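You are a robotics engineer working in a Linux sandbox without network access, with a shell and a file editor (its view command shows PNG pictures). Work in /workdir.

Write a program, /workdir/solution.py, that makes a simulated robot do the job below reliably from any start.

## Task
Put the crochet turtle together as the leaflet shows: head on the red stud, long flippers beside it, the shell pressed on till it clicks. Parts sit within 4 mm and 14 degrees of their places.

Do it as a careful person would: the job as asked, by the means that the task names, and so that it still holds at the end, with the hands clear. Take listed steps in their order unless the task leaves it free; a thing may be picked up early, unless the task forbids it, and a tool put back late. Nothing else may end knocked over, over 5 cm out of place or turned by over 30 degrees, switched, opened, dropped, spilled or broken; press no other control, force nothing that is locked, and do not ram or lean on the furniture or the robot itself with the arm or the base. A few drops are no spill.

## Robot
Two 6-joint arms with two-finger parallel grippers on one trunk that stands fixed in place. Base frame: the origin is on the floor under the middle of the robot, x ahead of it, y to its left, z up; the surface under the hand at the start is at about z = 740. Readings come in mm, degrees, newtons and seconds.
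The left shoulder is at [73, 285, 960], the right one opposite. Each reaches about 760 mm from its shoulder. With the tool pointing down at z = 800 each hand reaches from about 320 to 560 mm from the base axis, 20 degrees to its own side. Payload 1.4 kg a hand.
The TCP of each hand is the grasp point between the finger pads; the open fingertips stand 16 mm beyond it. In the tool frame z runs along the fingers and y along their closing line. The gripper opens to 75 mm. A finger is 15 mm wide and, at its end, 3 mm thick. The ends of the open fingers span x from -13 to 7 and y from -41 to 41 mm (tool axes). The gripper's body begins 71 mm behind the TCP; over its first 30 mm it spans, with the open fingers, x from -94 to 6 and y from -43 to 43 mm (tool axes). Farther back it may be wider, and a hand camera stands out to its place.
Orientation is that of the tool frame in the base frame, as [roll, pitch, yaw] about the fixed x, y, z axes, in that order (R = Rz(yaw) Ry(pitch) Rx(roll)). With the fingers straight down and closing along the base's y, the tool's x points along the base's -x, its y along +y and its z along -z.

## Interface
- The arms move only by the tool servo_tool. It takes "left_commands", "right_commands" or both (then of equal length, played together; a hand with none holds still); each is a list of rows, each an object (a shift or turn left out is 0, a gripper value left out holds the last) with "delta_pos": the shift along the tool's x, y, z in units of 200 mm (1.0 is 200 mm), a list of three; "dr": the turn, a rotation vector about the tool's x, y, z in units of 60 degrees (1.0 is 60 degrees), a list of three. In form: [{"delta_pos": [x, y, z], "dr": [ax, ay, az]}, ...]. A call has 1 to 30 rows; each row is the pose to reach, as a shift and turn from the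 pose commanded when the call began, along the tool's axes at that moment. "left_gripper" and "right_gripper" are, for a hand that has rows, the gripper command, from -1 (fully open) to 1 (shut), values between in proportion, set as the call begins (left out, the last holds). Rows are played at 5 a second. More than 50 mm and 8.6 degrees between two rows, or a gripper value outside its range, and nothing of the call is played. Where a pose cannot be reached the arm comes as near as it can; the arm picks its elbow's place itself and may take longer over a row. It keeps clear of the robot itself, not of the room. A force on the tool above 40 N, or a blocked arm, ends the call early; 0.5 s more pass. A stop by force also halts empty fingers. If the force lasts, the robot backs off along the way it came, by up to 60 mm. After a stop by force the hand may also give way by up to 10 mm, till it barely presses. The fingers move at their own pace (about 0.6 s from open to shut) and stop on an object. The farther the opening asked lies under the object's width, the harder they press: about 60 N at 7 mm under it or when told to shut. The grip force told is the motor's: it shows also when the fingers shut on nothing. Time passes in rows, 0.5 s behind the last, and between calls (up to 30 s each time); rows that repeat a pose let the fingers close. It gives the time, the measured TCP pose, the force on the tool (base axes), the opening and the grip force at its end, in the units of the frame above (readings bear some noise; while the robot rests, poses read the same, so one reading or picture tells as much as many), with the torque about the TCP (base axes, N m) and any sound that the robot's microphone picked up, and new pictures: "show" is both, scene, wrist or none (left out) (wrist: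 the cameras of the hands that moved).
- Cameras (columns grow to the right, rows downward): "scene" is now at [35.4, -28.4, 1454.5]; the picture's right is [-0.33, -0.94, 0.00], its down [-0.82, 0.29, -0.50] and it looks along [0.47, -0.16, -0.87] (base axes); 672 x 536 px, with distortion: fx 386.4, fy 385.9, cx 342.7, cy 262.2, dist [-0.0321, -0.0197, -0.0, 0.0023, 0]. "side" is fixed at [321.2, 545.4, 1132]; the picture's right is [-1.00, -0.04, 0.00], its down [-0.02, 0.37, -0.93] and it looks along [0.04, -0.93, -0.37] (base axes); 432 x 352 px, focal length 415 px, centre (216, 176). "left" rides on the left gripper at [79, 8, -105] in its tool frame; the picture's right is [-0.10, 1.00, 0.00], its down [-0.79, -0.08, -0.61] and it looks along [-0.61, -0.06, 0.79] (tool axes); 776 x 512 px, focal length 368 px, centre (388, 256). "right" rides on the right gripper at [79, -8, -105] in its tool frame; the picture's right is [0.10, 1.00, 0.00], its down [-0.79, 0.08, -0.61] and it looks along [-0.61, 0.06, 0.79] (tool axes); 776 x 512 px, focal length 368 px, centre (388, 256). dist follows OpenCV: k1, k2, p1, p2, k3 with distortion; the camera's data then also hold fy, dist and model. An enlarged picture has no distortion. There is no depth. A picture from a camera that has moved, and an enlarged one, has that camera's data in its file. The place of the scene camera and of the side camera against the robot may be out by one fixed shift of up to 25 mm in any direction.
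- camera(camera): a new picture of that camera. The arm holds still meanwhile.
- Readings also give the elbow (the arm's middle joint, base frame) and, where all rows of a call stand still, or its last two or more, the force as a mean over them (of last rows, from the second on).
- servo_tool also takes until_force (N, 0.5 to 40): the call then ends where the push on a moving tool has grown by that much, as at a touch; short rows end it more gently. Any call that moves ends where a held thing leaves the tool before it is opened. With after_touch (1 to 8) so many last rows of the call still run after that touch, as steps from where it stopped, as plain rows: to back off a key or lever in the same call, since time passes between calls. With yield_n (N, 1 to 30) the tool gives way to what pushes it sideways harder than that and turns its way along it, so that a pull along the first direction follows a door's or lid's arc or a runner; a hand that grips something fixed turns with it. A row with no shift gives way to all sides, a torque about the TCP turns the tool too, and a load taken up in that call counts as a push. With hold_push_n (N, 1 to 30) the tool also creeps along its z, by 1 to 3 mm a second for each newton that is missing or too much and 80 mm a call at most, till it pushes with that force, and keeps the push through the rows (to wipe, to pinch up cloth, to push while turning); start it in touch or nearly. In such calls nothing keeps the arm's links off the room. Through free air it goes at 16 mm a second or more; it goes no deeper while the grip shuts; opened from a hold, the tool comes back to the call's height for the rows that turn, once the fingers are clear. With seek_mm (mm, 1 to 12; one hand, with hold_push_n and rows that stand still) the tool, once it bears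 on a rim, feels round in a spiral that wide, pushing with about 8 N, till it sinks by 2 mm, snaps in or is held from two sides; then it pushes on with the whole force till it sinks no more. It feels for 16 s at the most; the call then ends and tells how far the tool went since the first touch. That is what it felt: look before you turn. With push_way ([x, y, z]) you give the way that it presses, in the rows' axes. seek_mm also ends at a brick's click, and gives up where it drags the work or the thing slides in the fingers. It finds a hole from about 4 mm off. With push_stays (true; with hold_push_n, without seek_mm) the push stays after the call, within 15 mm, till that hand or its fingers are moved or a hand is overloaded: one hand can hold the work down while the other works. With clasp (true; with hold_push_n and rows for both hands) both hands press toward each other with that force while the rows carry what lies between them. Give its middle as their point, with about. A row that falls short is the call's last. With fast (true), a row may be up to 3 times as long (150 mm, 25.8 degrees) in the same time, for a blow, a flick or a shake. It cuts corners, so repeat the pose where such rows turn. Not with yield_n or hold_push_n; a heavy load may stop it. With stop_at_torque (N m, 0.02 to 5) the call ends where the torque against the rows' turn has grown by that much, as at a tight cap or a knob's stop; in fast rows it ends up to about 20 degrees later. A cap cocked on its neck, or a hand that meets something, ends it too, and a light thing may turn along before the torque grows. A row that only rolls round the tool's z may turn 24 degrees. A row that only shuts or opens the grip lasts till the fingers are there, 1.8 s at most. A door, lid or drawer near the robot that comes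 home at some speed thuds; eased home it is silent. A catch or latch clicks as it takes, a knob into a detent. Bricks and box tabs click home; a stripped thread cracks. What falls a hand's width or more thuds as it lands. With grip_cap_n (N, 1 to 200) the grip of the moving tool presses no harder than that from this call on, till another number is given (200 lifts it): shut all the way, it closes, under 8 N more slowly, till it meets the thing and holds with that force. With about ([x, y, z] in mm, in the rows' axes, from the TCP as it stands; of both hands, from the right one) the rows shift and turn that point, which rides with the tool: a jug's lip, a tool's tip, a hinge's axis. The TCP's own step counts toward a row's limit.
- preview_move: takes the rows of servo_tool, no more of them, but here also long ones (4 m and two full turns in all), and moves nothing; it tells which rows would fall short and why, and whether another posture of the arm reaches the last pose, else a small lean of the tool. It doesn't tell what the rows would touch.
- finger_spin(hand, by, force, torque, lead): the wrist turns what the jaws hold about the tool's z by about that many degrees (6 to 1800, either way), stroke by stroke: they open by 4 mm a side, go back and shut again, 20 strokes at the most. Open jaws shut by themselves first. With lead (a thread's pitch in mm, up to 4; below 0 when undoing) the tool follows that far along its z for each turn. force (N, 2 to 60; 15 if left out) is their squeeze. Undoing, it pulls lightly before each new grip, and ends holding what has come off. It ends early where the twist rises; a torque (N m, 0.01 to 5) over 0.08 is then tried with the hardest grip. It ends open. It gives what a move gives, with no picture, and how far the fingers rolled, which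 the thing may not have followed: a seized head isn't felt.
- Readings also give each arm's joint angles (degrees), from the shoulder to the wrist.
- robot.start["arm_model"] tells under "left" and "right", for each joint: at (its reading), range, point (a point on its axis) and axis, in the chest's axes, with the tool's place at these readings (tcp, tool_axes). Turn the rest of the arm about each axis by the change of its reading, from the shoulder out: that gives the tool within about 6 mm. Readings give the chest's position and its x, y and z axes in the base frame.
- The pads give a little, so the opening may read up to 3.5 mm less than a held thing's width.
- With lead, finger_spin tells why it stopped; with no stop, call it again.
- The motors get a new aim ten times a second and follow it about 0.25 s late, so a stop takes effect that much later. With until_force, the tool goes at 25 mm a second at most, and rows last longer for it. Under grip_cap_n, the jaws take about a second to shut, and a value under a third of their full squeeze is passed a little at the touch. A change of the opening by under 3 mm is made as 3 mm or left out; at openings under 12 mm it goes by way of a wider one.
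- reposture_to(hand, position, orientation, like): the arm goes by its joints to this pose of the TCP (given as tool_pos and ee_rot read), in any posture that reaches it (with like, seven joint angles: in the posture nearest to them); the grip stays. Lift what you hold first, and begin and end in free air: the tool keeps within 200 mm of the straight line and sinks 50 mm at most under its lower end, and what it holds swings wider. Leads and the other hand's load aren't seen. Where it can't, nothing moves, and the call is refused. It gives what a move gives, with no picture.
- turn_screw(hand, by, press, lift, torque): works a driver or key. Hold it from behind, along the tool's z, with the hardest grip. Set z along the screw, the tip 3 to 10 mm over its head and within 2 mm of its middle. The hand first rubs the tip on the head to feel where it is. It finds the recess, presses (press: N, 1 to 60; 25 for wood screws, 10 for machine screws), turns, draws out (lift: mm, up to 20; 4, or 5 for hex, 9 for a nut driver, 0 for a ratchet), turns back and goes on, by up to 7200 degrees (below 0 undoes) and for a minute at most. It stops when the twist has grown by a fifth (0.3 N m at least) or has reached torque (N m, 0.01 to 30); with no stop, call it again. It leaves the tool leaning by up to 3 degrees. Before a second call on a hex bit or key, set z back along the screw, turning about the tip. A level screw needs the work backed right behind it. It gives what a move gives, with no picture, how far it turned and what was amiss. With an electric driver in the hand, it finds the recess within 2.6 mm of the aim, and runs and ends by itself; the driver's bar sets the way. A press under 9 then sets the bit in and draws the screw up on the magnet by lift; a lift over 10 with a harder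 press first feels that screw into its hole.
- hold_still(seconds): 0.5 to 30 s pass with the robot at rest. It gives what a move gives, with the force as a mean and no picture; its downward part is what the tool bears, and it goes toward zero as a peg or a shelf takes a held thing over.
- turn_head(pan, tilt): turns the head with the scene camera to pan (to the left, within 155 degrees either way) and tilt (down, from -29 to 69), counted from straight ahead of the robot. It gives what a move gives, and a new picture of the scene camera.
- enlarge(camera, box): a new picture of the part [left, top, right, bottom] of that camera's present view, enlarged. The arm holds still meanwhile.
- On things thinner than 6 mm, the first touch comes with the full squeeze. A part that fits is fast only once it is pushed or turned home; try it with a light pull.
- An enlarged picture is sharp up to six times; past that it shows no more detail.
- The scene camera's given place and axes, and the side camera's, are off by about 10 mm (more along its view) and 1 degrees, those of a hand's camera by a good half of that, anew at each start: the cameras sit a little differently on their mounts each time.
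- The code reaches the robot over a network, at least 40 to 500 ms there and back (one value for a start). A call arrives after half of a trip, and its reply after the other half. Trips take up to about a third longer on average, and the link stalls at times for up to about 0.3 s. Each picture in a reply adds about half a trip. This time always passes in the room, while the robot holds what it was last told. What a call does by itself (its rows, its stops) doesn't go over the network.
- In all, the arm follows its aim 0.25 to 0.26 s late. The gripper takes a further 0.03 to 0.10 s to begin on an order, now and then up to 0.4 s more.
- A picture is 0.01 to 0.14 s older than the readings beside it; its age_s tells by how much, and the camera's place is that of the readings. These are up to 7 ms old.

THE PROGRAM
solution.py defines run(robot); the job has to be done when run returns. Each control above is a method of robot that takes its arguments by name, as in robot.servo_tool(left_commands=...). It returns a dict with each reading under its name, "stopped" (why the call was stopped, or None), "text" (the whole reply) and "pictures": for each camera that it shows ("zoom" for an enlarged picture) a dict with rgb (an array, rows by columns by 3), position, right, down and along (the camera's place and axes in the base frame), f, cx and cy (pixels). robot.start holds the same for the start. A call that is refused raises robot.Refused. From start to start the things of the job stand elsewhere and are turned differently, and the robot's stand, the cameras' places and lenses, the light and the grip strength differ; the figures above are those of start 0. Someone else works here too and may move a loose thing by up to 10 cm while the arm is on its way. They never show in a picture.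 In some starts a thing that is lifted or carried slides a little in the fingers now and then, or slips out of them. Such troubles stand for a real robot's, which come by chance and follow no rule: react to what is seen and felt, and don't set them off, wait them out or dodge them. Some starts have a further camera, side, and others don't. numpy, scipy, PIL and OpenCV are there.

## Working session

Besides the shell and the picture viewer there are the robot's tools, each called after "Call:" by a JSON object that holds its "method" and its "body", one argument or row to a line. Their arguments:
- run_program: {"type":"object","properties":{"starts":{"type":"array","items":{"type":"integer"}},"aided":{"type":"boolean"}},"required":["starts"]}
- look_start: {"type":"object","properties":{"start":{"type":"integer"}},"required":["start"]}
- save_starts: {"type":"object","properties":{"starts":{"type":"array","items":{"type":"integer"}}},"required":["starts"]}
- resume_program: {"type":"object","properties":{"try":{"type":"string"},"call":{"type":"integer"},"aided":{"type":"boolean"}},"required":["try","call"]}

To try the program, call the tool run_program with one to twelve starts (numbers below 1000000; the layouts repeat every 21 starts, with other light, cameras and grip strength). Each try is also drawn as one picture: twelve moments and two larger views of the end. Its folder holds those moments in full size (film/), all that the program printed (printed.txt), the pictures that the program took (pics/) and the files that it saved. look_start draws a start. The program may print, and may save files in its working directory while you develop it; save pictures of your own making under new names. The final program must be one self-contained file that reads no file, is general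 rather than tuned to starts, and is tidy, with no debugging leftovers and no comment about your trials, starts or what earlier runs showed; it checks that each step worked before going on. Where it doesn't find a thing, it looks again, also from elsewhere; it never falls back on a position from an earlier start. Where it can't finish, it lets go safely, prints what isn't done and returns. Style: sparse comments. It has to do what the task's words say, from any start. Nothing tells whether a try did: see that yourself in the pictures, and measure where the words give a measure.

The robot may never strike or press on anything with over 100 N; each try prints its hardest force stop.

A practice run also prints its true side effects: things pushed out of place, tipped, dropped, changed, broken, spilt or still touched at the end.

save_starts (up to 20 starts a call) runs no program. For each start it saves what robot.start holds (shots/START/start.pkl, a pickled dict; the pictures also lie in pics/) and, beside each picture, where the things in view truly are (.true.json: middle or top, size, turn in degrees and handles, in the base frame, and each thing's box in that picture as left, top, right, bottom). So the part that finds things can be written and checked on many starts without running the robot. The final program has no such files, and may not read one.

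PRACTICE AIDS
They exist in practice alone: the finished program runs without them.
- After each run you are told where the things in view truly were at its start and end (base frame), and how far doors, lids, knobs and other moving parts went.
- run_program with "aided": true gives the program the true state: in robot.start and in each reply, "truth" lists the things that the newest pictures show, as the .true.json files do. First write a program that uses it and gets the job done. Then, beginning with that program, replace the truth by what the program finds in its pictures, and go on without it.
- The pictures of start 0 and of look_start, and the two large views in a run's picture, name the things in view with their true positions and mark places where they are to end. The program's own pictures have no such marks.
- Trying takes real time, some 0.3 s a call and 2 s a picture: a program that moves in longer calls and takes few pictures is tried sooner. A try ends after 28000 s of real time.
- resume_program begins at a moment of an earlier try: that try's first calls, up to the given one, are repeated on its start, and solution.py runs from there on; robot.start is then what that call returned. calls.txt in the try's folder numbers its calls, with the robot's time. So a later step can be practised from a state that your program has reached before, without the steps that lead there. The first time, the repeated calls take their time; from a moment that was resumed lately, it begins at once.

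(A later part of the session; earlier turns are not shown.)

```bash
cd /workdir; cat runs/017_start31/printed.txt | cut -c1-220 | head -300; ls runs/017_start31
```

```text
[3] calibrate left 0.4873145341727476 [  86.9   -2.4 -120. ]
[5] calibrate left 0.649197763574244 [  87.8   -2.1 -120.3]
[7] calibrate right 0.6315818231133824 [  86.6   -6.8 -110.7]
[10] survey [('belly', [398.0, -112.0], -154), ('shell', [480.0, -336.0], 0), ('long', [249.0, 33.0], 90), ('long', [369.0, -250.0], -158), ('short', [316.0, 1.0], 96), ('short', [232.0, -119.0], -16), ('tail', [363.0, 1
[10]  travel right 1 0 32
[12]  sight right belly 0.76 [-9.1 -2.6  2.8 -1.3 -0.8  0.8] z 2.8 tilt 1.6
[12]  travel right 1 0 31
[15] anchor [14.7  3.1  0.5]
[17] survey [('belly', [413.0, -109.0], -154), ('shell', [495.0, -333.0], 0), ('long', [264.0, 36.0], 90), ('long', [384.0, -247.0], -158), ('short', [247.0, -116.0], -15), ('short', [331.0, 4.0], 96), ('tail', [378.0, 1
[17] seat costs [[inf, inf, inf, inf, 0.9, inf], [inf, 0.6, 0.2, 0.0, 0.0, inf]]
[17] MOVE right ('short', 0, 0, 0) [232. -19.] -60 None
[17]  travel right 1 0 25
[20]  sight right short 0.86 [ 2.1 -4.9  2.4  0.5 -1.1  1. ] z 2.4 tilt 1.2
[22]  sight right short 0.9 [-0.2 -0.8 -0.4 -0.  -0.3 -0.2] z 1.0 tilt 1.5
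[24]  at grasp [-0.7 -0.1 -0.7  0.1 -0.  -0.1] [0.4, 0.4, 0.4]
[25]  gripped 29.0 [-0.7  0.   0.5  0.2  0.1 -0.2]
[27]    load 0.9 [-1.  -0.1 -0.4  0.2  0.   0. ] 29.0
[27]  travel right 1 0 16
[31]    load 0.91 [ 0.1  0.  -0.3 -0.2 -0.1  0. ] 29.0
[34]  set down [ 0.2  1.4  0.6  0.4 -0.   0. ] [-0.3, 1.1, 1.9]
[36]  travel right 1 0 31
[40] survey [('belly', [414.0, -108.0], -154), ('shell', [496.0, -332.0], 0), ('long', [265.0, 37.0], 90), ('long', [385.0, -246.0], -158), ('short', [239.0, -17.0], -61), ('short', [248.0, -115.0], -16), ('tail', [379.0
[40] seat costs [[inf, inf, inf, inf, 0.9, inf], [inf, 0.6, 0.2, 0.0, 0.0, inf]]
[40] MOVE right ('belly', 220, 0, 0) [384.  20.] 80 None
[40]  travel right 1 0 31
[42]  sight right belly 0.76 [-0.8  1.8 -0.6 -0.2  0.1  0.8] z -0.6 tilt 0.3
[44]  sight right belly 0.77 [-0.   0.6 -0.3 -0.1  0.  -0. ] z -0.7 tilt 0.2
[47]  at grasp [-0.3  0.3  0.7  0.3 -0.2 -0.2] [-0.6, 0.3, 0.5]
[48]  gripped 20.8 [-0.1  0.1  0.7  0.3 -0.2 -0.2]
[50]    load 0.76 [ 0.5  0.3 -0.  -0.1  0.1 -0.1] 20.8
[50]  travel right 1 0 20
[53]    load 0.84 [ 0.  -0.  -0.   0.1 -0.  -0.1] 20.8
[55]  set down [-0.   0.2  0.2 -0.2  0.1  0. ] [-0.3, 0.0, 0.1]
[57]  travel right 1 0 31
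[61] survey [('belly', [386.0, 18.0], 79), ('shell', [496.0, -333.0], 0), ('long', [386.0, -246.0], -158), ('short', [240.0, -17.0], -61), ('long', [266.0, 36.0], 90), ('short', [249.0, -115.0], -16), ('tail', [380.0, 17
[61] seat costs [[0.0, inf, 0.0, 0.0, inf, 0.1], [inf, 0.0, inf, inf, 0.0, inf]]
[61] MOVE right ('head', 180, -15, 0) [259. 231.] -90 None
[61]  travel right 1 0 20
[63]  sight right head 0.76 [-2.3 11.   4.3  0.7  0.8  0.2] z 4.3 tilt 1.1
[65]  sight right head 0.78 [ 1.2  0.3 -0.7  0.2  0.1  0. ] z 2.4 tilt 1.1
[68]  at grasp [-0.2  0.  -0.5  0.  -0.1  0.1] [-0.5, 0.4, 2.5]
[69]  gripped 40.9 [-0.  -0.3 -0.5 -0.   0.   0.1]
[71]    load 0.72 [ 0.9 -0.   0.2  0.4  0.3  0.4] 40.9
[71]  travel right 5 0 14
[75]    load 0.86 [-0.1  0.  -0.1  0.  -0.1 -0. ] 40.9
[78]  set down [-2.2  0.6  6.7  0.5  0.9 -0.2] [3.2, 4.3, 5.3]
[80]  travel right 5 0 30
[85] survey [('belly', [383.0, 17.0], 79), ('shell', [493.0, -333.0], 0), ('head', [240.0, 229.0], -89), ('long', [382.0, -247.0], -158), ('short', [237.0, -18.0], -61), ('short', [245.0, -116.0], -16), ('long', [263.0, 
[85] seat costs [[0.0, inf, 0.0, 0.0, inf, 0.0], [inf, 0.0, inf, inf, 0.0, inf]]
[85] MOVE left ('head', 0, 0, 0) [382.9  17.4] 79 ('head', 0)
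[85]  travel left 1 0 27
[87]  sight left head 0.6 [-17.2  -0.3   5.3  -0.2   2.3   1. ] z 5.3 tilt 2.3
[89]  sight left head 0.64 [-0.5  1.5  1.8 -0.   1.2  0.9] z 2.6 tilt 2.1
[91]  at grasp [ 0.4  0.1 -0.5  0.2 -0.1  0.5] [0.8, 0.7, 1.2]
[92]  gripped 40.9 [ 1.6 -0.9 -0.1  0.   0.   0.3]
[94]    load 0.69 [ 0.7 -0.4  0.8  1.6  0.7 -0.9] 40.9
[94]  travel left 3 0 13
[98]    load 0.68 [-0.4  0.1  0.7 -1.4  0.4 -0.1] 40.9
[98]   see 0.85 eye [ 6.3  8.  40.1 -5.   0.2 -0.4] belly [-7.6 -4.3 -3.   3.3  0.4  0.1]
[104]    load 0.7 [-0.3 -0.1  0.6 -0.9  0.3 -0. ] 40.9
[104]   see 0.83 eye [ 0.9 -0.3 18.5 -0.9 -0.   0.4] belly [-1.6  0.5  0.1  0.2  0.  -0.1]
[106]    load 0.74 [-0.   0.   0.  -1.8 -0.1 -0.1] 40.9
[106]   see 0.84 eye [ 0.9  0.2 16.1 -2.5 -0.1  0.3] belly [-0.2  0.2 -0.2 -0.  -0.   0. ]
[106]    step [ 0.1  0.9 16.1] [ 0.1 -0.7 -0.3] [-1.7, 0.4, 0.1]
[108]    load 0.69 [-0.   0.1  0.3 -1.   0.3 -0.1] 40.9
[108]   see 0.86 eye [ 0.6 -0.  15.8 -3.7  0.2  0.1] belly [-0.2  0.1 -0.   0.1 -0.1 -0.1]
[108]    step [ 0.3  0.6 15.8] [-0.3 -1.1 -2.6] [-1.3, 0.4, 1.3]
[110]    load 0.69 [ 0.   0.1  0.5 -0.5  0.5 -0.1] 40.9
[110]   see 0.87 eye [ 0.5  0.  16.2 -4.1  0.7  0. ] belly [-0.1  0.1  0.  -0.1  0.  -0. ]
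[110]    step [ 0.2  0.5 16.2] [-0.5 -1.5 -5.3] [-0.2, 0.8, 1.6]
[112]    load 0.62 [-0.  -0.   0.4 -0.4  0.4 -0. ] 40.9
[112]   see 0.84 eye [ 0.4 -0.  16.4 -4.5  1.1  0.1] belly [-0.1  0.  -0.  -0.   0.  -0. ]
[112]    step [ 0.2  0.4 16.4] [-0.7 -1.8 -7.9] [-0.6, 1.5, 1.9]
[114]    load 0.66 [ 0.1  0.  -0.4  0.6 -0.3  0. ] 40.9
[114]   see 0.82 eye [ 0.4 -0.1 15.7 -3.9  0.8  0.1] belly [-0.1  0.   0.1  0.  -0.   0. ]
[114]    step [ 0.3  0.4 15.7] [ -0.9  -2.1 -10.5] [-0.8, 2.4, 3.4]
[116]    load 0.67 [-0.1 -0.   0.9  0.2  0.9  0.1] 40.9
[116]   see 0.86 eye [ 0.2 -0.2 16.2 -3.8  1.8  0.1] belly [-0.1  0.   0.1 -0.   0.   0. ]
[116]    step [ 0.4  0.2 16.2] [ -1.2  -2.3 -12.8] [1.1, 1.0, 5.2]
[118]    load 0.65 [ 0.2 -0.  -0.3  0.5 -0.1  0. ] 40.9
[118]   see 0.85 eye [ 0.2 -0.4 15.4 -3.2  1.6  0.2] belly [ 0.2  0.1  0.  -0.1  0.  -0.1]
[118]    step [ 0.5  0.1 15.4] [ -1.7  -2.5 -15.1] [-0.6, 1.4, 6.4]
[118]  MISSED
[123]    load 0.74 [ 0.  -0.   0.1 -0.2  0.2  0.1] 40.9
[123]   see 0.86 eye [-1.   0.2 19.7 -0.8  0.7  0.2] belly [ 1.1 -0.2 -0.5 -0.  -0.2  0.1]
[125]    load 0.7 [-0.1 -0.   0.3  0.5  0.2 -0. ] 40.9
[125]   see 0.86 eye [-0.9  1.2 16.9 -0.4  0.9  0.1] belly [ 0.6 -0.6  0.   0.   0.1  0. ]
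[125]    step [-1.3 -0.7 16.9] [0.6 0.1 0.3] [0.3, -0.1, 1.3]
[127]    load 0.7 [ 0.1  0.1 -0.4 -0.2 -0.4 -0.1] 40.9
[127]   see 0.85 eye [-0.7  1.8 15.  -0.5  0.4 -0.1] belly [ 0.7 -0.5  0.1  0.   0.   0.1]
[127]    step [-1.8 -0.4 15. ] [1.7 0.1 1.1] [-1.9, 1.0, 1.4]
[129]    load 0.62 [-0.   0.1  0.1 -0.9  0.1 -0.2] 40.9
[129]   see 0.89 eye [-0.6  1.7 15.1 -1.3  0.6 -0.6] belly [ 0.1  0.  -0.2 -0.  -0.   0. ]
[129]    step [-1.7 -0.4 15.1] [3.  0.5 0.7] [-2.3, 0.8, 1.0]
[131]    load 0.62 [-0.  -0.   0.2  0.2  0.2  0. ] 40.9
[131]   see 0.88 eye [-0.4  1.2 15.2 -0.6  0.9 -1. ] belly [ 0.2  0.2 -0.3  0.  -0.1 -0. ]
[131]    step [-1.2 -0.2 15.2] [4.  0.5 0.4] [-4.5, 1.3, -0.2]
[133]    load 0.63 [ 0.  0.  0. -0.  0.  0.] 40.9
[133]   see 0.84 eye [-0.3  1.  15.2 -0.5  0.9 -1. ] belly [-0.2 -0.5  0.3 -0.   0.1  0.1]
[133]    step [-1.  -0.1 15.2] [ 4.6  0.8 -0.3] [-1.7, 0.4, 1.0]
[135]    load 0.68 [ 0.1 -0.  -0.2  0.5 -0.1 -0. ] 40.9
[135]   see 0.89 eye [-0.1  0.8 14.9  0.1  0.9 -1.2] belly [ 0.  -0.3 -0.3 -0.2 -0.  -0. ]
[135]    step [-0.8  0.  14.9] [ 5.   0.9 -2.6] [-2.7, 1.5, 2.3]
[137]    load 0.64 [-0.1  0.   0.5 -0.7  0.4 -0.1] 40.9
[137]   see 0.88 eye [-0.1  0.7 15.2 -0.5  1.3 -1.2] belly [ 0.   0.1 -0.1  0.  -0.  -0.1]
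[137]    step [-0.7 -0.  15.2] [ 5.6  0.9 -5.2] [-2.6, 0.0, 2.4]
[139]    load 0.64 [ 0.1 -0.1  0.1  1.2  0.3  0.2] 40.9
[139]   see 0.86 eye [ 0.   0.6 15.1  0.7  1.9 -1.2] belly [ 0.1 -0.2  0.3  0.1 -0.   0.1]
[139]    step [-0.5  0.1 15.1] [ 6.   0.8 -7.8] [-3.9, 1.1, 2.4]
[141]    load 0.6 [-0.1  0.   0.5 -0.   0.5 -0.1] 40.9
[141]   see 0.87 eye [ 0.   0.4 15.2  1.   2.8 -1.3] belly [ 0.1 -0.1 -0.4  0.  -0.1 -0. ]
[141]    step [-0.3  0.1 15.2] [ 6.1  0.7 -9.8] [-3.9, 0.7, 4.1]
[141]  MISSED
[148]    load 0.7 [ 0.1 -0.  -0.3 -0.3 -0.3  0.1] 40.9
[148]   see 0.85 eye [ 1.8 -0.7 16.6 -0.4 -1.   0.4] belly [-2.   1.9  0.7 -0.1  0.2 -0.3]
[153]    load 0.74 [ 0.  -0.  -0.2  0.2 -0.2  0. ] 40.9
[153]   see 0.85 eye [ 0.2  0.6 17.7 -0.  -1.4  0.4] belly [ 0.   0.5 -0.   0.1  0.  -0.1]
[155]    load 0.69 [ 0.1  0.1  0.1 -0.8  0.2 -0.2] 40.9
[155]   see 0.84 eye [-0.9  1.4 17.7 -1.1 -1.2  0. ] belly [-0.3 -0.2 -0.1  0.2  0.   0.2]
[155]    step [-1.3 -0.6 17.7] [ 1.1  0.9 -2.6] [1.5, -0.3, -0.2]
[157]    load 0.7 [-0.   0.   0.2 -0.7  0.2 -0. ] 40.9
[157]   see 0.87 eye [-1.2  0.4 17.8 -2.2 -0.9 -0.2] belly [ 0.9 -0.7 -0.1  0.2 -0.1  0.2]
[157]    step [-0.4 -1.1 17.8] [ 0.7  1.3 -5.1] [-0.7, 0.5, 0.5]
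[159]    load 0.64 [-0.2  0.   0.6 -0.   0.4 -0. ] 40.9
[159]   see 0.85 eye [-1.5 -0.1 15.7 -2.2 -0.5 -0.1] belly [ 0.4 -0.2 -0.  -0.2  0.  -0. ]
[159]    step [-0.  -1.5 15.7] [ 0.5  2.2 -5.1] [0.4, 0.2, 0.9]
[161]    load 0.64 [ 0.1  0.  -0.4  0.3 -0.2 -0. ] 40.9
[161]   see 0.86 eye [-0.8  0.4 14.6 -2.2 -0.5 -0.4] belly [ 0.7 -0.4 -0.   0.3 -0.2  0.2]
[161]    step [-0.4 -0.8 14.6] [ 0.5  2.6 -5. ] [-0.4, -0.2, 1.0]
[163]    load 0.65 [-0.  -0.1  0.1  1.   0.   0.2] 40.9
[163]   see 0.87 eye [-1.5 -0.  13.6 -1.  -0.4 -0.2] belly [ 0.1 -0.2  0.  -0.2  0.1 -0.1]
[163]    step [-0.1 -1.5 13.6] [ 0.4  4.  -6.5] [-1.1, -1.2, 1.9]
[165]    load 0.61 [-0.1  0.1  0.3 -0.1  0.2 -0.1] 40.9
[165]   see 0.86 eye [-1.6  0.  13.8 -1.  -0.1 -0.3] belly [ 0.1 -0.2  0.1 -0.1  0.1 -0. ]
[165]    step [-0.2 -1.6 13.8] [ 0.2  5.4 -6.9] [0.0, -0.7, 1.2]
[167]    load 0.62 [-0.1  0.   0.1 -0.3  0.  -0.1] 40.9
[167]   see 0.85 eye [-1.5  0.  13.9 -1.3  0.  -0.3] belly [ 0.5 -0.1 -0.2  0.1 -0.  -0.2]
[167]    step [-0.2 -1.5 13.9] [ 0.   6.4 -7.2] [-0.8, -2.3, 0.5]
[169]    load 0.61 [-0.2 -0.2  1.5  0.8  1.5  0.2] 40.9
[169]   see 0.85 eye [-1.6 -0.1 15.4 -0.3  1.8  0.1] belly [ 0.4  0.   0.1 -0.2 -0.1 -0.1]
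[169]    step [-0.1 -1.6 15.4] [ 0.2  7.4 -7.7] [1.1, -1.1, 1.3]
[169]  MISSED
[174]    load 0.64 [ 0.2  0.2 -0.9 -1.3 -0.9 -0.2] 40.9
[174]   see 0.87 eye [ 2.9 -0.8 17.6 -2.1 -1.2 -0.4] belly [-2.   1.2 -0.   0.2  0.1 -0.1]
[177]    load 0.65 [ 0.1  0.  -0.3 -0.2 -0.3 -0. ] 40.9
[177]   see 0.87 eye [ 0.2  0.2 17.4 -2.5 -1.4 -0.9] belly [ 0.5  0.  -0.   0.3 -0.2  0.2]
[179]    load 0.65 [ 0.1 -0.  -0.1  0.6 -0.1  0.1] 40.9
[179]   see 0.88 eye [ 0.3  0.4 15.6 -1.9 -1.5 -0.8] belly [ 0.6 -0.6 -0.1  0.   0.   0.1]
[179]    step [-0.1  0.3 15.6] [ 0.3  0.  -1.1] [-0.8, 1.6, -0.6]
[181]    load 0.7 [ 0.2 -0.  -0.6  0.7 -0.5  0.1] 40.9
[181]   see 0.86 eye [ 0.4  0.3 15.1 -1.2 -2.1 -0.8] belly [ 0.2 -0.4  0.  -0.   0.1  0.1]
[181]    step [ 0.   0.4 15.1] [ 0.6  0.5 -3.8] [-2.6, 1.3, 1.3]
[183]    load 0.68 [ 0.1  0.  -0.   0.1  0.1 -0.1] 40.9
[183]   see 0.85 eye [ 0.6  0.3 14.8 -1.  -1.9 -0.9] belly [ 0.6 -0.4 -0.1 -0.1 -0.1  0. ]
[183]    step [ 0.   0.5 14.8] [ 0.7  0.4 -6.3] [-3.3, 1.9, 2.9]
[185]    load 0.7 [-0.1 -0.   0.1  0.   0.1  0. ] 40.9
[185]   see 0.87 eye [ 0.5  0.1 14.8 -0.6 -1.8 -0.8] belly [-0.2  0.1  0.1 -0.3  0.1 -0.2]
[185]    step [ 0.1  0.4 14.8] [ 1.2  0.9 -8.9] [-3.1, 0.9, 2.4]
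[187]    load 0.7 [ 0.   0.   0.2 -0.2  0.3 -0. ] 40.9
[187]   see 0.86 eye [ 0.5 -0.  14.7 -0.7 -1.3 -0.8] belly [-0.1 -0.1 -0.1 -0.1  0.1 -0.1]
[187]    step [ 0.2  0.4 14.7] [  1.5   1.4 -11.1] [-2.7, 1.6, 4.0]
[189]    load 0.65 [-0.2  0.1  1.1 -0.2  1.1 -0.1] 40.9
[189]   see 0.84 eye [ 0.3 -0.1 15.3 -0.9 -0.2 -1. ] belly [ 0.1  0.   0.  -0.1 -0.1 -0.1]
[189]    step [ 0.2  0.2 15.3] [  1.7   1.8 -13.5] [-2.1, 0.8, 3.9]
[189]  MISSED
[196]    load 0.64 [ 0.1 -0.  -0.1 -0.1  0.1  0. ] 40.9
[196]   see 0.85 eye [ 1.1  0.7 17.3 -1.  -0.5  0.4] belly [-1.2  1.8  0.2  0.2  0.2 -0.1]
[198]    load 0.64 [ 0.  -0.1 -0.3  0.4 -0.3  0.1] 40.9
[198]   see 0.84 eye [ 0.6  0.6 16.9 -0.5 -0.6  0.5] belly [-0.3 -0.   0.2 -0.1 -0.2  0. ]
[198]    step [-0.4  0.6 16.9] [-0.5 -0.4 -0.7] [-1.1, -0.2, 0.7]
[200]    load 0.65 [ 0.2  0.1 -0.3 -0.1 -0.2 -0.1] 40.9
[200]   see 0.84 eye [-0.1  0.9 14.5 -0.8 -0.9  0.4] belly [ 0.  -0.1 -0.3  0.1  0.1  0.1]
[200]    step [-0.7  0.  14.5] [-0.9 -0.5 -1. ] [-0.9, 0.5, -0.3]
[202]    load 0.69 [-0.1  0.   0.  -0.4 -0.  -0.1] 40.9
[202]   see 0.85 eye [-0.2  0.9 14.3 -1.4 -0.8  0.2] belly [-0.2 -0.2 -0.1  0.2 -0.1  0.1]
[202]    step [-0.8 -0.1 14.3] [-1.3 -0.4 -3.6] [0.2, 1.4, 0.9]
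[204]    load 0.67 [-0.1 -0.   0.7  0.1  0.6  0.1] 40.9
[204]   see 0.87 eye [-0.4  0.9 14.9 -1.2 -0.2  0.3] belly [-0.1 -0.1 -0.  -0.1  0.  -0.1]
[204]    step [-0.8 -0.3 14.9] [-1.6 -0.2 -6.2] [-2.0, 1.5, 2.2]
[206]    load 0.69 [-0.1  0.1  0.3 -0.5  0.3 -0.2] 40.9
[206]   see 0.85 eye [-0.5  0.9 14.9 -1.7  0.1  0.1] belly [ 0.1 -0.1  0.2  0.1  0.  -0. ]
[206]    step [-0.9 -0.4 14.9] [-2.1 -0.  -8.9] [0.2, 0.3, 3.8]
[208]    load 0.7 [ 0.1 -0.1 -0.   0.8  0.1  0.1] 40.9
[208]   see 0.84 eye [-0.5  0.8 14.6 -1.   0.3  0.3] belly [ 0.  -0.1  0.1 -0.1  0.1 -0. ]
[208]    step [-0.7 -0.4 14.6] [ -2.3   0.3 -11.3] [-0.8, 0.9, 3.3]
[210]    load 0.58 [ 0.6  0.1 -0.4  0.6  0.6  0.1] 40.9
[210]   see 0.87 eye [-1.2  0.3  3.8 -0.4  1.1 -0. ] belly [ 0.5  0.8  1.3  0.  -0.1  0.5]
[210]    step [-0.5 -1.1  3.8] [-1.8  1.2 -4.9] [-4.9, 3.2, 2.7]
[214]  inspect ('head', 0) 0.77 0.51 [-0.9 -0.3  1.2  0.9  0.4 -0.5]
[214]  travel left 1 0 28
[218] survey [('belly', [383.0, 22.0], 79), ('shell', [493.0, -331.0], 0), ('long', [383.0, -244.0], -158), ('short', [237.0, -15.0], -61), ('short', [246.0, -113.0], -16), ('long', [263.0, 38.0], 90), ('tail', [376.0, 1
[218] seat costs [[inf, 0.0, 0.0, inf, 0.0], [0.0, inf, inf, 0.0, inf]]
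[218] MOVE right ('long', 0, 0, 0) [382.7  21.6] 79 ('long', 54)
[218]  travel right 1 0 23
[221]  sight right long 0.9 [-0.2 -4.   2.6  0.5 -1.  -0.8] z 2.6 tilt 1.1
[223]  sight right long 0.93 [-0.2 -0.8 -0.2  0.2 -0.1 -0.3] z 2.1 tilt 1.2
[227]  at grasp [ 0.4 -0.7 -1.   0.2 -0.2 -0.3] [-0.3, -0.2, 0.5]
[228]  gripped 31.0 [ 0.4 -0.3  0.6  0.   0.  -0.3]
[230]    load 0.92 [ 0.5 -0.2  0.1  0.9  0.1 -0.2] 31.0
[230]  travel right 3 0 25
[233]    load 0.85 [ 0.1 -0.  -0.1 -0.3  0.   0.1] 31.0
[233]   see 0.84 eye [ 4.8 -1.  33.2 -0.3  0.9  0.8] belly [-2.4 -0.6  1.2  0.8 -0.8 -1. ]
[236]    load 0.91 [-0.2  0.   0.4  0.3  0.1 -0.1] 31.0
[236]   see 0.89 eye [-1.6 -0.3 20.8  0.3  0.6  0.3] belly [ 0.2  0.5 -0.3 -0.1 -0.1  0. ]
[238]    load 0.91 [-0. -0. -0.  0. -0. -0.] 31.0
[238]   see 0.89 eye [-1.6  0.1 17.8  0.5  0.6  0.3] belly [ 0.5  0.8  0.3 -0.  -0.1  0. ]
[242]    load 0.89 [ 0.  -0.  -0.1 -0.2 -0.   0. ] 31.0
[242]   see 0.91 eye [-1.3  0.4 18.   0.5  0.7  0.1] belly [0.2 0.6 0.1 0.  0.1 0.1]
[244]    load 0.86 [-0.   0.   0.1  0.3  0.  -0.1] 31.0
[244]   see 0.88 eye [ 0.5 -1.9 19.   0.4  0.6  0. ] belly [ 0.5 -0.  -0.2  0.  -0.2 -0. ]
[244]    step [ 1.2  1.4 19. ] [-1.3 -1.8 -3.8] [0.2, -0.7, 0.2]
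[246]    load 0.88 [-0.  -0.  -0.  -0.3 -0.   0.1] 31.0
[246]   see 0.87 eye [ 0.2  0.4 15.9  0.3  0.7  0.1] belly [-0.4  0.3  0.1  0.1  0.2  0. ]
[246]    step [-0.3 -0.4 15.9] [-0.7 -1.2 -3.5] [0.1, 0.2, 0.5]
[248]    load 0.89 [-0.   0.   0.1  0.3  0.1 -0. ] 31.0
[248]   see 0.90 eye [ 1.5  0.9 14.5  0.7  0.7  0.1] belly [ 0.  -0.7  0.1 -0.1 -0.2 -0.1]
[248]    step [-1.6  0.3 14.5] [ 0.2 -1.4 -4.9] [0.2, -0.5, 0.4]
[250]    load 0.89 [-0.   0.   0.   0.2  0.  -0.1] 31.0
[250]   see 0.88 eye [ 1.5  1.2 13.4  0.9  0.9  0.1] belly [-0.3 -0.2 -0.2  0.1  0.  -0.1]
[250]    step [-1.8  0.1 13.4] [ 1.7 -1.3 -4.1] [-3.6, -4.7, 0.2]
[252]    load 0.91 [ 0.  -0.  -0.  -0.2 -0.   0. ] 31.0
[252]   see 0.87 eye [ 1.7  0.3 11.8  0.8  0.8  0.1] belly [-0.9 -1.1 -0.  -0.1 -0.  -0.1]
[252]    step [-1.3  0.8 11.8] [ 2.  -1.1 -3. ] [-2.1, -2.3, -0.2]
[254]    load 0.89 [-0.1 -0.   0.1 -0.2  0.1  0. ] 31.0
[254]   see 0.89 eye [ 0.6 -0.4 11.7  0.4  0.8  0.1] belly [ 0.2 -0.2 -0.1  0.1  0.1  0. ]
[254]    step [-0.   0.5 11.7] [ 1.8 -1.9 -3.2] [0.1, -2.1, 0.4]
[256]    load 0.9 [-0.   0.   0.   0.3  0.  -0. ] 31.0
[256]   see 0.88 eye [ 0.8 -1.2 10.   0.6  0.8  0.1] belly [-0.2  0.1  0.3 -0.1 -0.   0. ]
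[256]    step [ 0.4  1.2 10. ] [ 1.5 -2.9 -4.5] [-0.3, 0.2, 0.7]
[258]    load 0.88 [-0.   0.1  0.1  0.5  0.  -0.1] 31.0
[258]   see 0.87 eye [-0.1  0.4  6.8  1.2  0.9 -0.1] belly [ 0.1 -0.2 -0.1  0.  -0.   0. ]
[258]    step [-0.3 -0.4  6.8] [ 1.5 -2.6 -3.9] [0.5, 1.5, 1.5]
[262]  inspect ('long', 54) 0.79 0.84 [-0.7  0.3  0.   1.  -0.1 -0.2]
[262]  travel right 1 0 31
[266] survey [('belly', [384.0, 22.0], 79), ('shell', [494.0, -331.0], 0), ('long', [384.0, -244.0], -158), ('short', [247.0, -114.0], -16), ('short', [238.0, -15.0], -61), ('tail', [377.0, 172.0], -34)] [('head', 0), ('
[266] seat costs [[0.0, 0.0, inf, 0.0], [inf, inf, 0.0, inf]]
[266] MOVE right ('long', 180, 0, 0) [257. 108.] -90 None
[266]  travel right 1 0 41
[268]  sight right long 0.79 [ 4.8  4.2 -2.   0.6 -1.2 -0.4] z -2.0 tilt 1.3
[270]  sight right long 0.83 [-0.1  0.8 -0.2 -0.4  0.5 -0.3] z -2.1 tilt 0.7
[274]  at grasp [ 0.5 -0.2 -0.6 -0.1  0.1 -0.3] [0.5, 0.1, 1.1]
[275]  gripped 31.0 [ 0.4 -0.2 -0.2 -0.1  0.1 -0.3]
[277]    load 0.72 [ 0.4  0.1 -0.3  0.6  0.2 -0.1] 31.0
[277]  travel right 3 0 35
[281]    load 0.74 [-0.2  0.2 -0.2 -0.6  0.2 -0.2] 31.0
[284]  set down [ 1.3 -0.8  1.  -0.5 -0.6  0.2] [1.6, 2.5, 2.5]
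[286]  travel right 1 0 31
[290] survey [('belly', [383.0, 20.0], 79), ('shell', [494.0, -332.0], 0), ('long', [249.0, 98.0], -89), ('short', [237.0, -17.0], -61), ('short', [246.0, -115.0], -16), ('tail', [377.0, 170.0], -34)] [('head', 0), ('lon
[290] seat costs [[0.0, 0.0, inf, 0.0], [inf, inf, 0.0, inf]]
[290] MOVE left ('long', 0, 0, 0) [383.1  20.1] 79 ('long', -54)
[290]  travel left 1 0 42
[292]  sight left long 0.96 [-0.7 12.1 -0.2  0.2 -1.   1.6] z -0.2 tilt 1.0
[294]  sight left long 0.95 [ 0.1  1.  -0.2 -0.2 -0.1  0.3] z -0.3 tilt 1.1
[298]  at grasp [ 0.   0.7 -0.4 -0.  -0.2  0.2] [0.1, -0.1, 0.4]
[299]  gripped 31.0 [ 0.5  0.8 -0.1 -0.  -0.3  0. ]
[301]    load 0.98 [-0.   0.5  0.4 -0.1  0.1  0.1] 31.0
[301]  travel left 5 0 12
[304]    load 0.81 [ 0.2  0.1 -0.5 -0.4 -0.2 -0. ] 31.0
[304]   see 0.77 eye [-2.1 10.6 33.6 -0.8 -1.  -2. ] belly [-6.2 -9.3  1.6  0.4  0.2  1.7]
[307]    load 0.82 [-0.2 -0.   0.3  0.1  0.1  0. ] 31.0
[307]   see 0.90 eye [ 1.   2.2 20.7  0.2  0.4  0. ] belly [-2.  -0.  -0.3 -0.  -0.3 -0.1]
[309]    load 0.87 [-0.  -0.   0.1  0.   0.  -0. ] 31.0
[309]   see 0.88 eye [ 0.6  0.5 18.2  0.3  0.5  0.1] belly [-0.2  0.1  0.2  0.1 -0.  -0. ]
[311]    load 0.9 [-0.1 -0.   0.2 -0.3  0.1  0.1] 31.0
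[311]   see 0.89 eye [ 0.6 -0.3 17.7 -0.1  0.5  0.2] belly [-0.7 -0.1  0.1 -0.2  0.1  0. ]
[311]    step [ 0.7  0.  17.7] [-0.6  0.6 -2.4] [2.4, -0.1, 0.6]
[313]    load 0.88 [ 0.  -0.   0.  -0.1  0.  -0. ] 31.0
[313]   see 0.92 eye [ 0.3 -0.2 16.  -0.3  0.5  0.2] belly [ 0.5  0.1 -0.1  0.1 -0.1  0. ]
[313]    step [ 0.4 -0.1 16. ] [-1.   0.2 -3.4] [0.3, 0.8, 0.6]
[315]    load 0.9 [-0.1  0.   0.2 -0.1  0.1  0. ] 31.0
[315]   see 0.91 eye [-1.5  0.1 11.4 -0.   0.9  0.2] belly [ 0.1  0.   0.2  0.   0.1 -0.1]
[315]    step [-1.4 -0.5 11.4] [ 0.2  0.6 -1.4] [-1.4, 1.1, 0.0]
[317]    load 0.88 [-0.   0.   0.1  0.1 -0.  -0. ] 31.0
[317]   see 0.89 eye [-0.8 -0.8 10.6 -0.2  0.7  0.2] belly [ 1.1  0.2 -0.4  0.2 -0.1  0.1]
[317]    step [-0.4 -1.1 10.6] [ 0.6  0.5 -2.9] [-10.8, 4.4, 1.1]
[319]    load 0.84 [ 0.  -0.   0.1 -0.1  0.1  0. ] 31.0
[319]   see 0.90 eye [-0.6 -1.   9.4 -0.4  0.8  0.1] belly [-0.4 -0.6 -0.1 -0.2 -0.1  0.1]
[319]    step [-0.2 -1.2  9.4] [ 0.4  2.1 -4.5] [-0.8, 1.0, 1.3]
[321]    load 0.87 [ 0.1 -0.  -0.2 -0.3 -0.   0. ] 31.0
[321]   see 0.90 eye [-0.2 -0.4  6.9 -0.8  0.6  0.2] belly [ 0.4  0.5  0.   0.1  0.  -0. ]
[321]    step [-0.  -0.5  6.9] [ 0.9  2.2 -4.9] [-0.1, 0.5, 1.4]
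[325]  inspect ('long', -54) 0.82 0.75 [-0.5  0.1 -1.4 -0.7 -0.6  0.4]
[325]  travel left 1 0 28
[328] survey [('belly', [386.0, 20.0], 79), ('shell', [497.0, -332.0], 0), ('short', [240.0, -17.0], -61), ('short', [249.0, -115.0], -16), ('tail', [380.0, 170.0], -34)] [('head', 0), ('long', 54), ('long', -54)]
[328] seat costs [[0.0, inf, 0.0], [inf, 0.0, inf]]
[328] MOVE left ('short', 0, 0, 0) [385.9  20.4] 79 ('short', 130)
[328]  travel left 1 0 28
[330]  sight left short 0.89 [ 9.1 10.3  1.   0.1 -1.1 -0.3] z 1.0 tilt 1.1
[332]  sight left short 0.86 [-0.1  0.7 -0.8 -0.2 -0.2  0.2] z 0.1 tilt 1.3
[335]  at grasp [ 0.4  0.6  0.6 -0.  -0.3 -0. ] [0.7, -0.7, 0.0]
[336]  gripped 29.0 [ 0.3  0.7  0.9  0.2 -0.2  0.2]
[338]    load 0.89 [ 0.2  0.3  0.2 -0.3  0.1  0.2] 29.0
[338]  travel left 3 0 25
[341]    load 0.78 [ 0.1 -0.  -0.4 -0.1 -0.1 -0.1] 29.0
[341]   see 0.81 eye [ 2.8 -3.5 31.1 -1.1  0.7  0.3] belly [-1.  -2.4 -0.1  0.3  1.  -0.1]
[344]    load 0.75 [-0.  -0.  -0.1 -0.1 -0.1  0.1] 29.0
[344]   see 0.82 eye [-1.8  0.5 21.3  0.5  0.4  0.2] belly [-0.8  1.1 -0.6  0.2 -0.1 -0.1]
[346]    load 0.79 [-0.1  0.   0.2  0.1  0.1 -0. ] 29.0
[346]   see 0.82 eye [-1.8 -0.5 19.8  0.6  0.5  0.1] belly [-0.9  0.5 -0.  -0.1  0.  -0.1]
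[351]    load 0.77 [-0.   0.   0.1  0.2  0.  -0. ] 29.0
calls.txt
film
film.png
fits.pkl
log.pkl
pics
printed.txt
solution.py
```

```bash
cd /workdir; sed -n '300,520p' runs/017_start31/printed.txt | cut -c1-200 | grep -v '   load'
```

```text
[351]   see 0.84 eye [ 0.4  1.4 19.1  0.8  0.5  0.1] belly [ 0.1  0.1 -0.  -0.   0.1  0. ]
[353]   see 0.82 eye [ 0.6  0.4 16.7  0.5  0.5  0.2] belly [ 0.3 -0.4 -0.  -0.1  0.   0. ]
[353]    step [-0.2 -0.4 16.7] [-0.3  0.2 -0.5] [0.2, -0.3, 0.5]
[355]   see 0.85 eye [ 0.6 -0.3 14.5  0.6  0.6  0.1] belly [ 0.   0.3  0.1  0.  -0.1  0. ]
[355]    step [-0.5  0.2 14.5] [ 0.6 -0.  -0.8] [-0.2, 0.8, 1.0]
[357]   see 0.85 eye [ 0.6 -0.5 11.   0.7  0.6 -0. ] belly [ 0.2 -0.3 -0.1  0.   0.1  0. ]
[357]    step [-0.7  0.3 11. ] [ 0.9 -0.4 -0.2] [0.9, -0.2, 0.4]
[359]   see 0.84 eye [ 0.5 -0.3  8.4  0.5  0.7 -0. ] belly [-0.3  0.2 -0.1  0.   0.   0. ]
[359]    step [-0.6  0.1  8.4] [ 1.8 -0.2 -0.2] [-1.1, 1.1, 0.3]
[361]   see 0.84 eye [0.6 0.6 5.6 0.9 0.6 0. ] belly [ 1.  -0.3 -0.3  0.1 -0.   0.1]
[361]    step [-0.2 -0.8  5.6] [ 1.3 -0.3 -0.1] [0.2, -0.5, 1.0]
[365]  inspect ('short', 130) 0.80 0.75 [ 0.3  0.5 -1.6  1.  -1.4  0.1]
[365]  travel left 1 0 28
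[369] survey [('belly', [389.0, 20.0], 79), ('shell', [500.0, -332.0], 0), ('short', [252.0, -115.0], -16), ('tail', [383.0, 170.0], -34)] [('head', 0), ('long', 54), ('long', -54), ('short', 130)]
[369] seat costs [[inf, 0.1], [0.0, inf]]
[369] MOVE right ('short', 0, 0, 0) [389.3  19.6] 79 ('short', -130)
[369]  travel right 1 0 40
[371]  sight right short 0.84 [-5.  -1.9 -0.9 -0.4 -0.5 -0. ] z -0.9 tilt 0.7
[373]  sight right short 0.88 [-0.5  0.3 -0.4  0.3 -0.1 -0.1] z -1.3 tilt 0.6
[375]  at grasp [ 0.4 -0.  -0.4  0.2  0.1 -0.2] [0.2, -0.3, 0.2]
[376]  gripped 29.0 [ 1.4 -0.7  1.1  0.1  0.3 -0. ]
[378]  travel right 3 0 30
[381]   see 0.77 eye [-5.2  1.7 39.7  0.8  0.2  1. ] belly [-2.7 -3.7 -2.4  0.3  0.5 -0.8]
[384]   see 0.83 eye [ 0.  -0.6 19.5  0.2  0.2 -0.2] belly [-0.3  0.3 -0.2  0.1  0.1  0.1]
[386]   see 0.85 eye [ 0.6 -0.7 16.7 -0.3  0.2 -0.2] belly [ 0.2 -0.  -0.2 -0.1 -0.1 -0. ]
[386]    step [-0.1 -0.8 16.7] [0.1 0.7 0.3] [-0.6, -0.4, 1.7]
[388]   see 0.84 eye [ 0.8 -0.1 11.9 -0.3  0.3 -0.3] belly [-0.7  1.   0.1  0.3  0.1  0. ]
[388]    step [ 0.5 -0.6 11.9] [0.6 1.7 2.5] [-7.7, -3.9, 1.0]
[390]   see 0.85 eye [ 1.   0.6 10.1  0.1  0.2 -0.3] belly [ 0.9 -0.6  0.1 -0.1 -0.1 -0. ]
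[390]    step [ 1.2 -0.4 10.1] [-1.2  1.3  1.2] [0.3, -0.5, 0.8]
[392]   see 0.84 eye [ 0.3 -0.5  7.9 -0.2  0.5 -0.3] belly [-0.  -0.  -0.1 -0.1  0.1  0. ]
[392]    step [-0.1 -0.5  7.9] [-1.2  1.9  0.9] [-3.8, -1.4, 0.5]
[394]   see 0.86 eye [ 0.2 -0.7  5.2 -0.4  0.5 -0.3] belly [ 0.2  0.4  0.1 -0.1 -0.   0. ]
[394]    step [-0.4 -0.5  5.2] [-0.5  2.1  0.7] [-2.3, -1.9, 0.2]
[398]  inspect ('short', -130) 0.82 0.83 [ 0.6  0.4 -1.4 -0.1 -1.1 -0.3]
[398]  travel right 1 0 30
[401] survey [('belly', [388.0, 19.0], 79), ('shell', [497.0, -332.0], 0), ('tail', [382.0, 170.0], -34)] [('head', 0), ('long', 54), ('long', -54), ('short', 130), ('short', -130)]
[401] seat costs [[0.1], [inf]]
[401] MOVE left ('tail', 0, -15, 0) [361. 156.] 60 None
[401]  travel left 1 0 45
[403]  sight left tail 0.9 [14.   7.3 -0.6  0.   0.4 -0.4] z -0.6 tilt 0.4
[405]  sight left tail 0.95 [-0.2 -0.1 -0.3 -0.  -0.2  0.1] z -0.9 tilt 0.3
Trouble: the left arm was stopped: stopped in row 3 (left hand): the force on the tool passed its limit at 40 N (the readings are from after the stop); the commanded pose is now the measured one
[412]  travel left 5 0 28
[416] survey [('belly', [391.0, 15.0], 79), ('shell', [503.0, -333.0], 0), ('tail', [386.0, 169.0], -34)] [('head', 0), ('long', 54), ('long', -54), ('short', 130), ('short', -130)]
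[416] seat costs [[0.4], [inf]]
[416] MOVE left ('tail', 0, -30, 0) [365. 156.] 30 None
[416]  travel left 1 0 30
[418]  sight left tail 0.88 [ 9.3  5.3  0.1  0.5  0.5 -0.7] z 0.1 tilt 0.7
[420]  sight left tail 0.85 [ 0.1  0.6 -0.7 -0.4 -0.2  0.3] z -0.7 tilt 0.4
[423]  at grasp [ 0.3 -0.3  0.8  0.3 -0.1  0.3] [-2.4, 0.7, 0.8]
[424]  gripped 19.8 [-1.8  0.1  0.7  0.3 -0.2  0.3]
[426]  travel left 1 0 36
[432]  set down [-0.3 -1.  -0.1 -0.4 -0.1  0.2] [0.0, -0.2, 1.1]
[434]  travel left 5 0 28
[438] survey [('belly', [394.0, 15.0], 79), ('shell', [505.0, -333.0], 0), ('tail', [368.0, 155.0], 30)] [('head', 0), ('long', 54), ('long', -54), ('short', 130), ('short', -130)]
[438] seat costs [[0.6], [inf]]
[438] MOVE left ('tail', 0, 0, 0) [393.7  14.9] 79 ('tail', 180)
[438]  travel left 1 0 38
[440]  sight left tail 0.9 [ 7.4 -5.  -0.1 -0.1  0.2 -0.4] z -0.1 tilt 0.2
[442]  sight left tail 0.92 [ 0.7  0.8 -0.7  0.4  0.1  0. ] z -0.8 tilt 0.4
[446]  at grasp [-0.1 -0.6  0.   0.2 -0.3  0.2] [0.1, 0.4, 0.5]
[447]  gripped 19.8 [-0.4  0.2  0.8 -0.  -0.1  0. ]
[449]  travel left 5 0 6
[453]   see 0.75 eye [ 0.4  4.5 34.7  1.1  0.2  0.7] belly [-2.7  3.8  0.2  0.1  0.6 -0.5]
[457]   see 0.79 eye [-0.4  0.9 18.8  0.2  0.1 -0.5] belly [0.1 0.4 0.2 0.1 0.  0.2]
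[459]   see 0.78 eye [ 0.   0.2 16.6  0.   0.2 -0.5] belly [-0.3 -0.2  0.  -0.1 -0.  -0. ]
[459]    step [ 0.3  0.1 16.6] [-0.3  0.2 -0.7] [1.0, -0.1, 0.2]
[461]   see 0.81 eye [ 0.6  0.6 15.4  0.2 -0.1 -0.6] belly [ 0.3  0.3 -0.1 -0.   0.   0. ]
[461]    step [ 0.5 -0.6 15.4] [-0.5  0.3 -2.5] [0.4, 0.1, 0.4]
[463]   see 0.81 eye [ 0.4 -0.4 12.2  0.4 -0.  -0.6] belly [-0.2 -0.3 -0.   0.1  0.  -0.1]
[463]    step [-0.4 -0.2 12.2] [-0.2  0.8 -2. ] [-0.1, 0.4, 1.0]
[465]   see 0.76 eye [ 0.1 -0.8  8.7 -0.   0.1 -0.6] belly [ 1.  -0.6  0.6 -0.1 -0.1  0.1]
[465]    step [-0.8  0.2  8.7] [-0.3 -0.1 -1.8] [-6.0, 6.8, 0.9]
[467]   see 0.78 eye [ 0.7 -0.2  6.3  0.4 -0.1 -0.7] belly [-0.8  0.7 -0.4  0.   0.  -0.1]
[467]    step [-0.3 -0.6  6.4] [ 0.9  1.  -2. ] [-0.9, 1.7, 0.1]
[471]  inspect ('tail', 180) 0.71 0.87 [ 0.3 -0.5 -0.3  0.6  0.  -0.5]
[471]  travel left 1 0 28
[475] survey [('belly', [396.0, 15.0], 79), ('shell', [507.0, -333.0], 0)] [('head', 0), ('long', 54), ('long', -54), ('short', 130), ('short', -130), ('tail', 180)]
[475] MOVE right ('shell', 20, 0, 0) [395.8  14.7] -50 shell
[475]  travel right 1 0 18
[477]  sight right belly 0.65 [-2.8 10.9  0.4  0.2  0.1 -1. ] z 0.2 tilt 0.2
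[479]  inspect ('head', 0) 0.75 0.67 [-0.9 -0.1 -0.2 -0.4 -0.4 -3.1]
[479]  inspect ('long', 54) 0.75 0.69 [ 0.5 -0.4 -1.1 -0.3 -0.5 -3.1]
[479]  inspect ('long', -54) 0.75 0.84 [ 0.7  0.3 -1.2 -0.1 -0.4  2. ]
[479]  inspect ('short', 130) 0.75 0.82 [-0.6  0.3 -2.  -2.1 -1.8 -3.6]
[479]  inspect ('short', -130) 0.75 0.85 [ 0.3  0.8 -1.7 -0.7 -1.1  2.7]
[479]  inspect ('tail', 180) 0.75 0.84 [ 0.7 -0.2 -1.4 -1.  -0.2 -0.3]
[479]  travel right 1 0 17
[481]  sight right shell 0.61 [-5.9 -4.7 -0.5 -0.7  0.4  0. ] z -0.5 tilt 0.9
[483]  sight right shell 0.66 [-1.7 -1.6 -0.7 -0.3  0.6 -0.9] z -1.2 tilt 1.4
[486]  at grasp [-0.6  0.3 -0.7  0.2 -0.1  0.1] [3.8, -1.5, 0.2]
[487]  gripped 26.4 [ 0.7  0.8  0.9  0.1 -0.1  0.1]
[489]  travel right 1 0 21
[493]   shell 0.77 belly [-0.2 -0.3  0.1 -0.  -0.  -0. ] rel [   4.5   -1.    58.1   -0.7   -0.8 -128. ]
[496]   shell 0.83 belly [-1.  -1.4 -0.1 -0.  -0.  -0.2] rel [   1.     1.6   44.6   -0.5   -0.4 -128.1]
[500]   shell 0.81 belly [ 0.2  0.6 -0.1 -0.  -0.   0. ] rel [  -0.1   -0.8   42.3   -0.5   -0.7 -128.3]
[502]   shell 0.79 belly [ 0.7  0.2 -0.  -0.  -0.  -0. ] rel [  -1.4    0.2   39.    -0.5   -0.5 -128.5]
[502]    step [-0.4 -1.4 39. ] [0.3 0.6 0.6] [0.7, 0.1, 0.0]
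[504]   shell 0.79 belly [ 0.2  0.5 -0.1 -0.   0.   0.1] rel [  -1.4    0.1   38.9   -0.5   -0.6 -128.5]
[504]    step [-0.4 -1.4 38.9] [1.1 1.7 0.2] [-0.7, -1.3, -0.6]
[506]   shell 0.79 belly [ 0.2  0.6 -0.1 -0.   0.1  0. ] rel [  -0.4   -0.5   38.8   -0.4   -0.7 -128.6]
[506]    step [ 0.4 -0.5 38.8] [1.3 1.8 0. ] [-2.1, -2.4, 0.7]
[508]   shell 0.82 belly [ 0.  -0.2  0.1  0.  -0.1 -0. ] rel [   0.3   -1.1   37.5   -0.4   -0.8 -128.5]
[508]    step [ 1.2  0.  37.5] [ 0.1  1.9 -1.6] [-0.4, -0.7, 0.1]
[510]   shell 0.81 belly [ 0.3 -0.   0.5 -0.1 -0.   0. ] rel [  -0.2    0.2   35.6   -0.5   -0.6 -128.5]
[510]    step [-0.2 -0.2 35.6] [ 0.1  1.8 -0.7] [1.2, 0.0, -0.6]
[512]   shell 0.80 belly [ 0.2  0.2 -0.2  0.   0.  -0. ] rel [   1.1   -0.8   34.5   -0.2   -1.  -128.5]
[512]    step [ 1.   0.9 34.5] [-0.5  0.9 -2.2] [2.0, 0.2, 0.4]
[514]   shell 0.79 belly [-0.4  0.1 -0.1  0.  -0.  -0. ] rel [   0.6   -0.1   32.9   -0.3   -0.9 -128.5]
[514]    step [ 0.3  0.5 32.9] [-0.7  0.7 -3.3] [0.4, -0.1, 0.7]
[516]   shell 0.82 belly [-0.1 -0.2  0.1 -0.   0.  -0. ] rel [   0.1    0.5   29.    -0.3   -0.9 -128.5]
[516]    step [-0.5  0.2 29. ] [-0.4  0.6 -2.2] [0.3, 0.2, 0.5]
[517]   press [-0.1  0.  25.2] [-0.7, -1.0, 1.1] False
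[518]   press [ 0.1  0.1 23.8] [0.9, -1.6, 2.4] False
[519]   press [-0.3  0.6 23.6] [1.2, 1.3, 3.8] False
[520] HEARD snap
[520]   press [-0.4  0.2 22.4] [4.3, 1.1, 6.9] True
[524]  closed 0.65 0.60 [  -0.6    1.4   22.8    0.2   -0.6 -121.9]
[524]  travel right 1 0 30
The turtle is finished.
```

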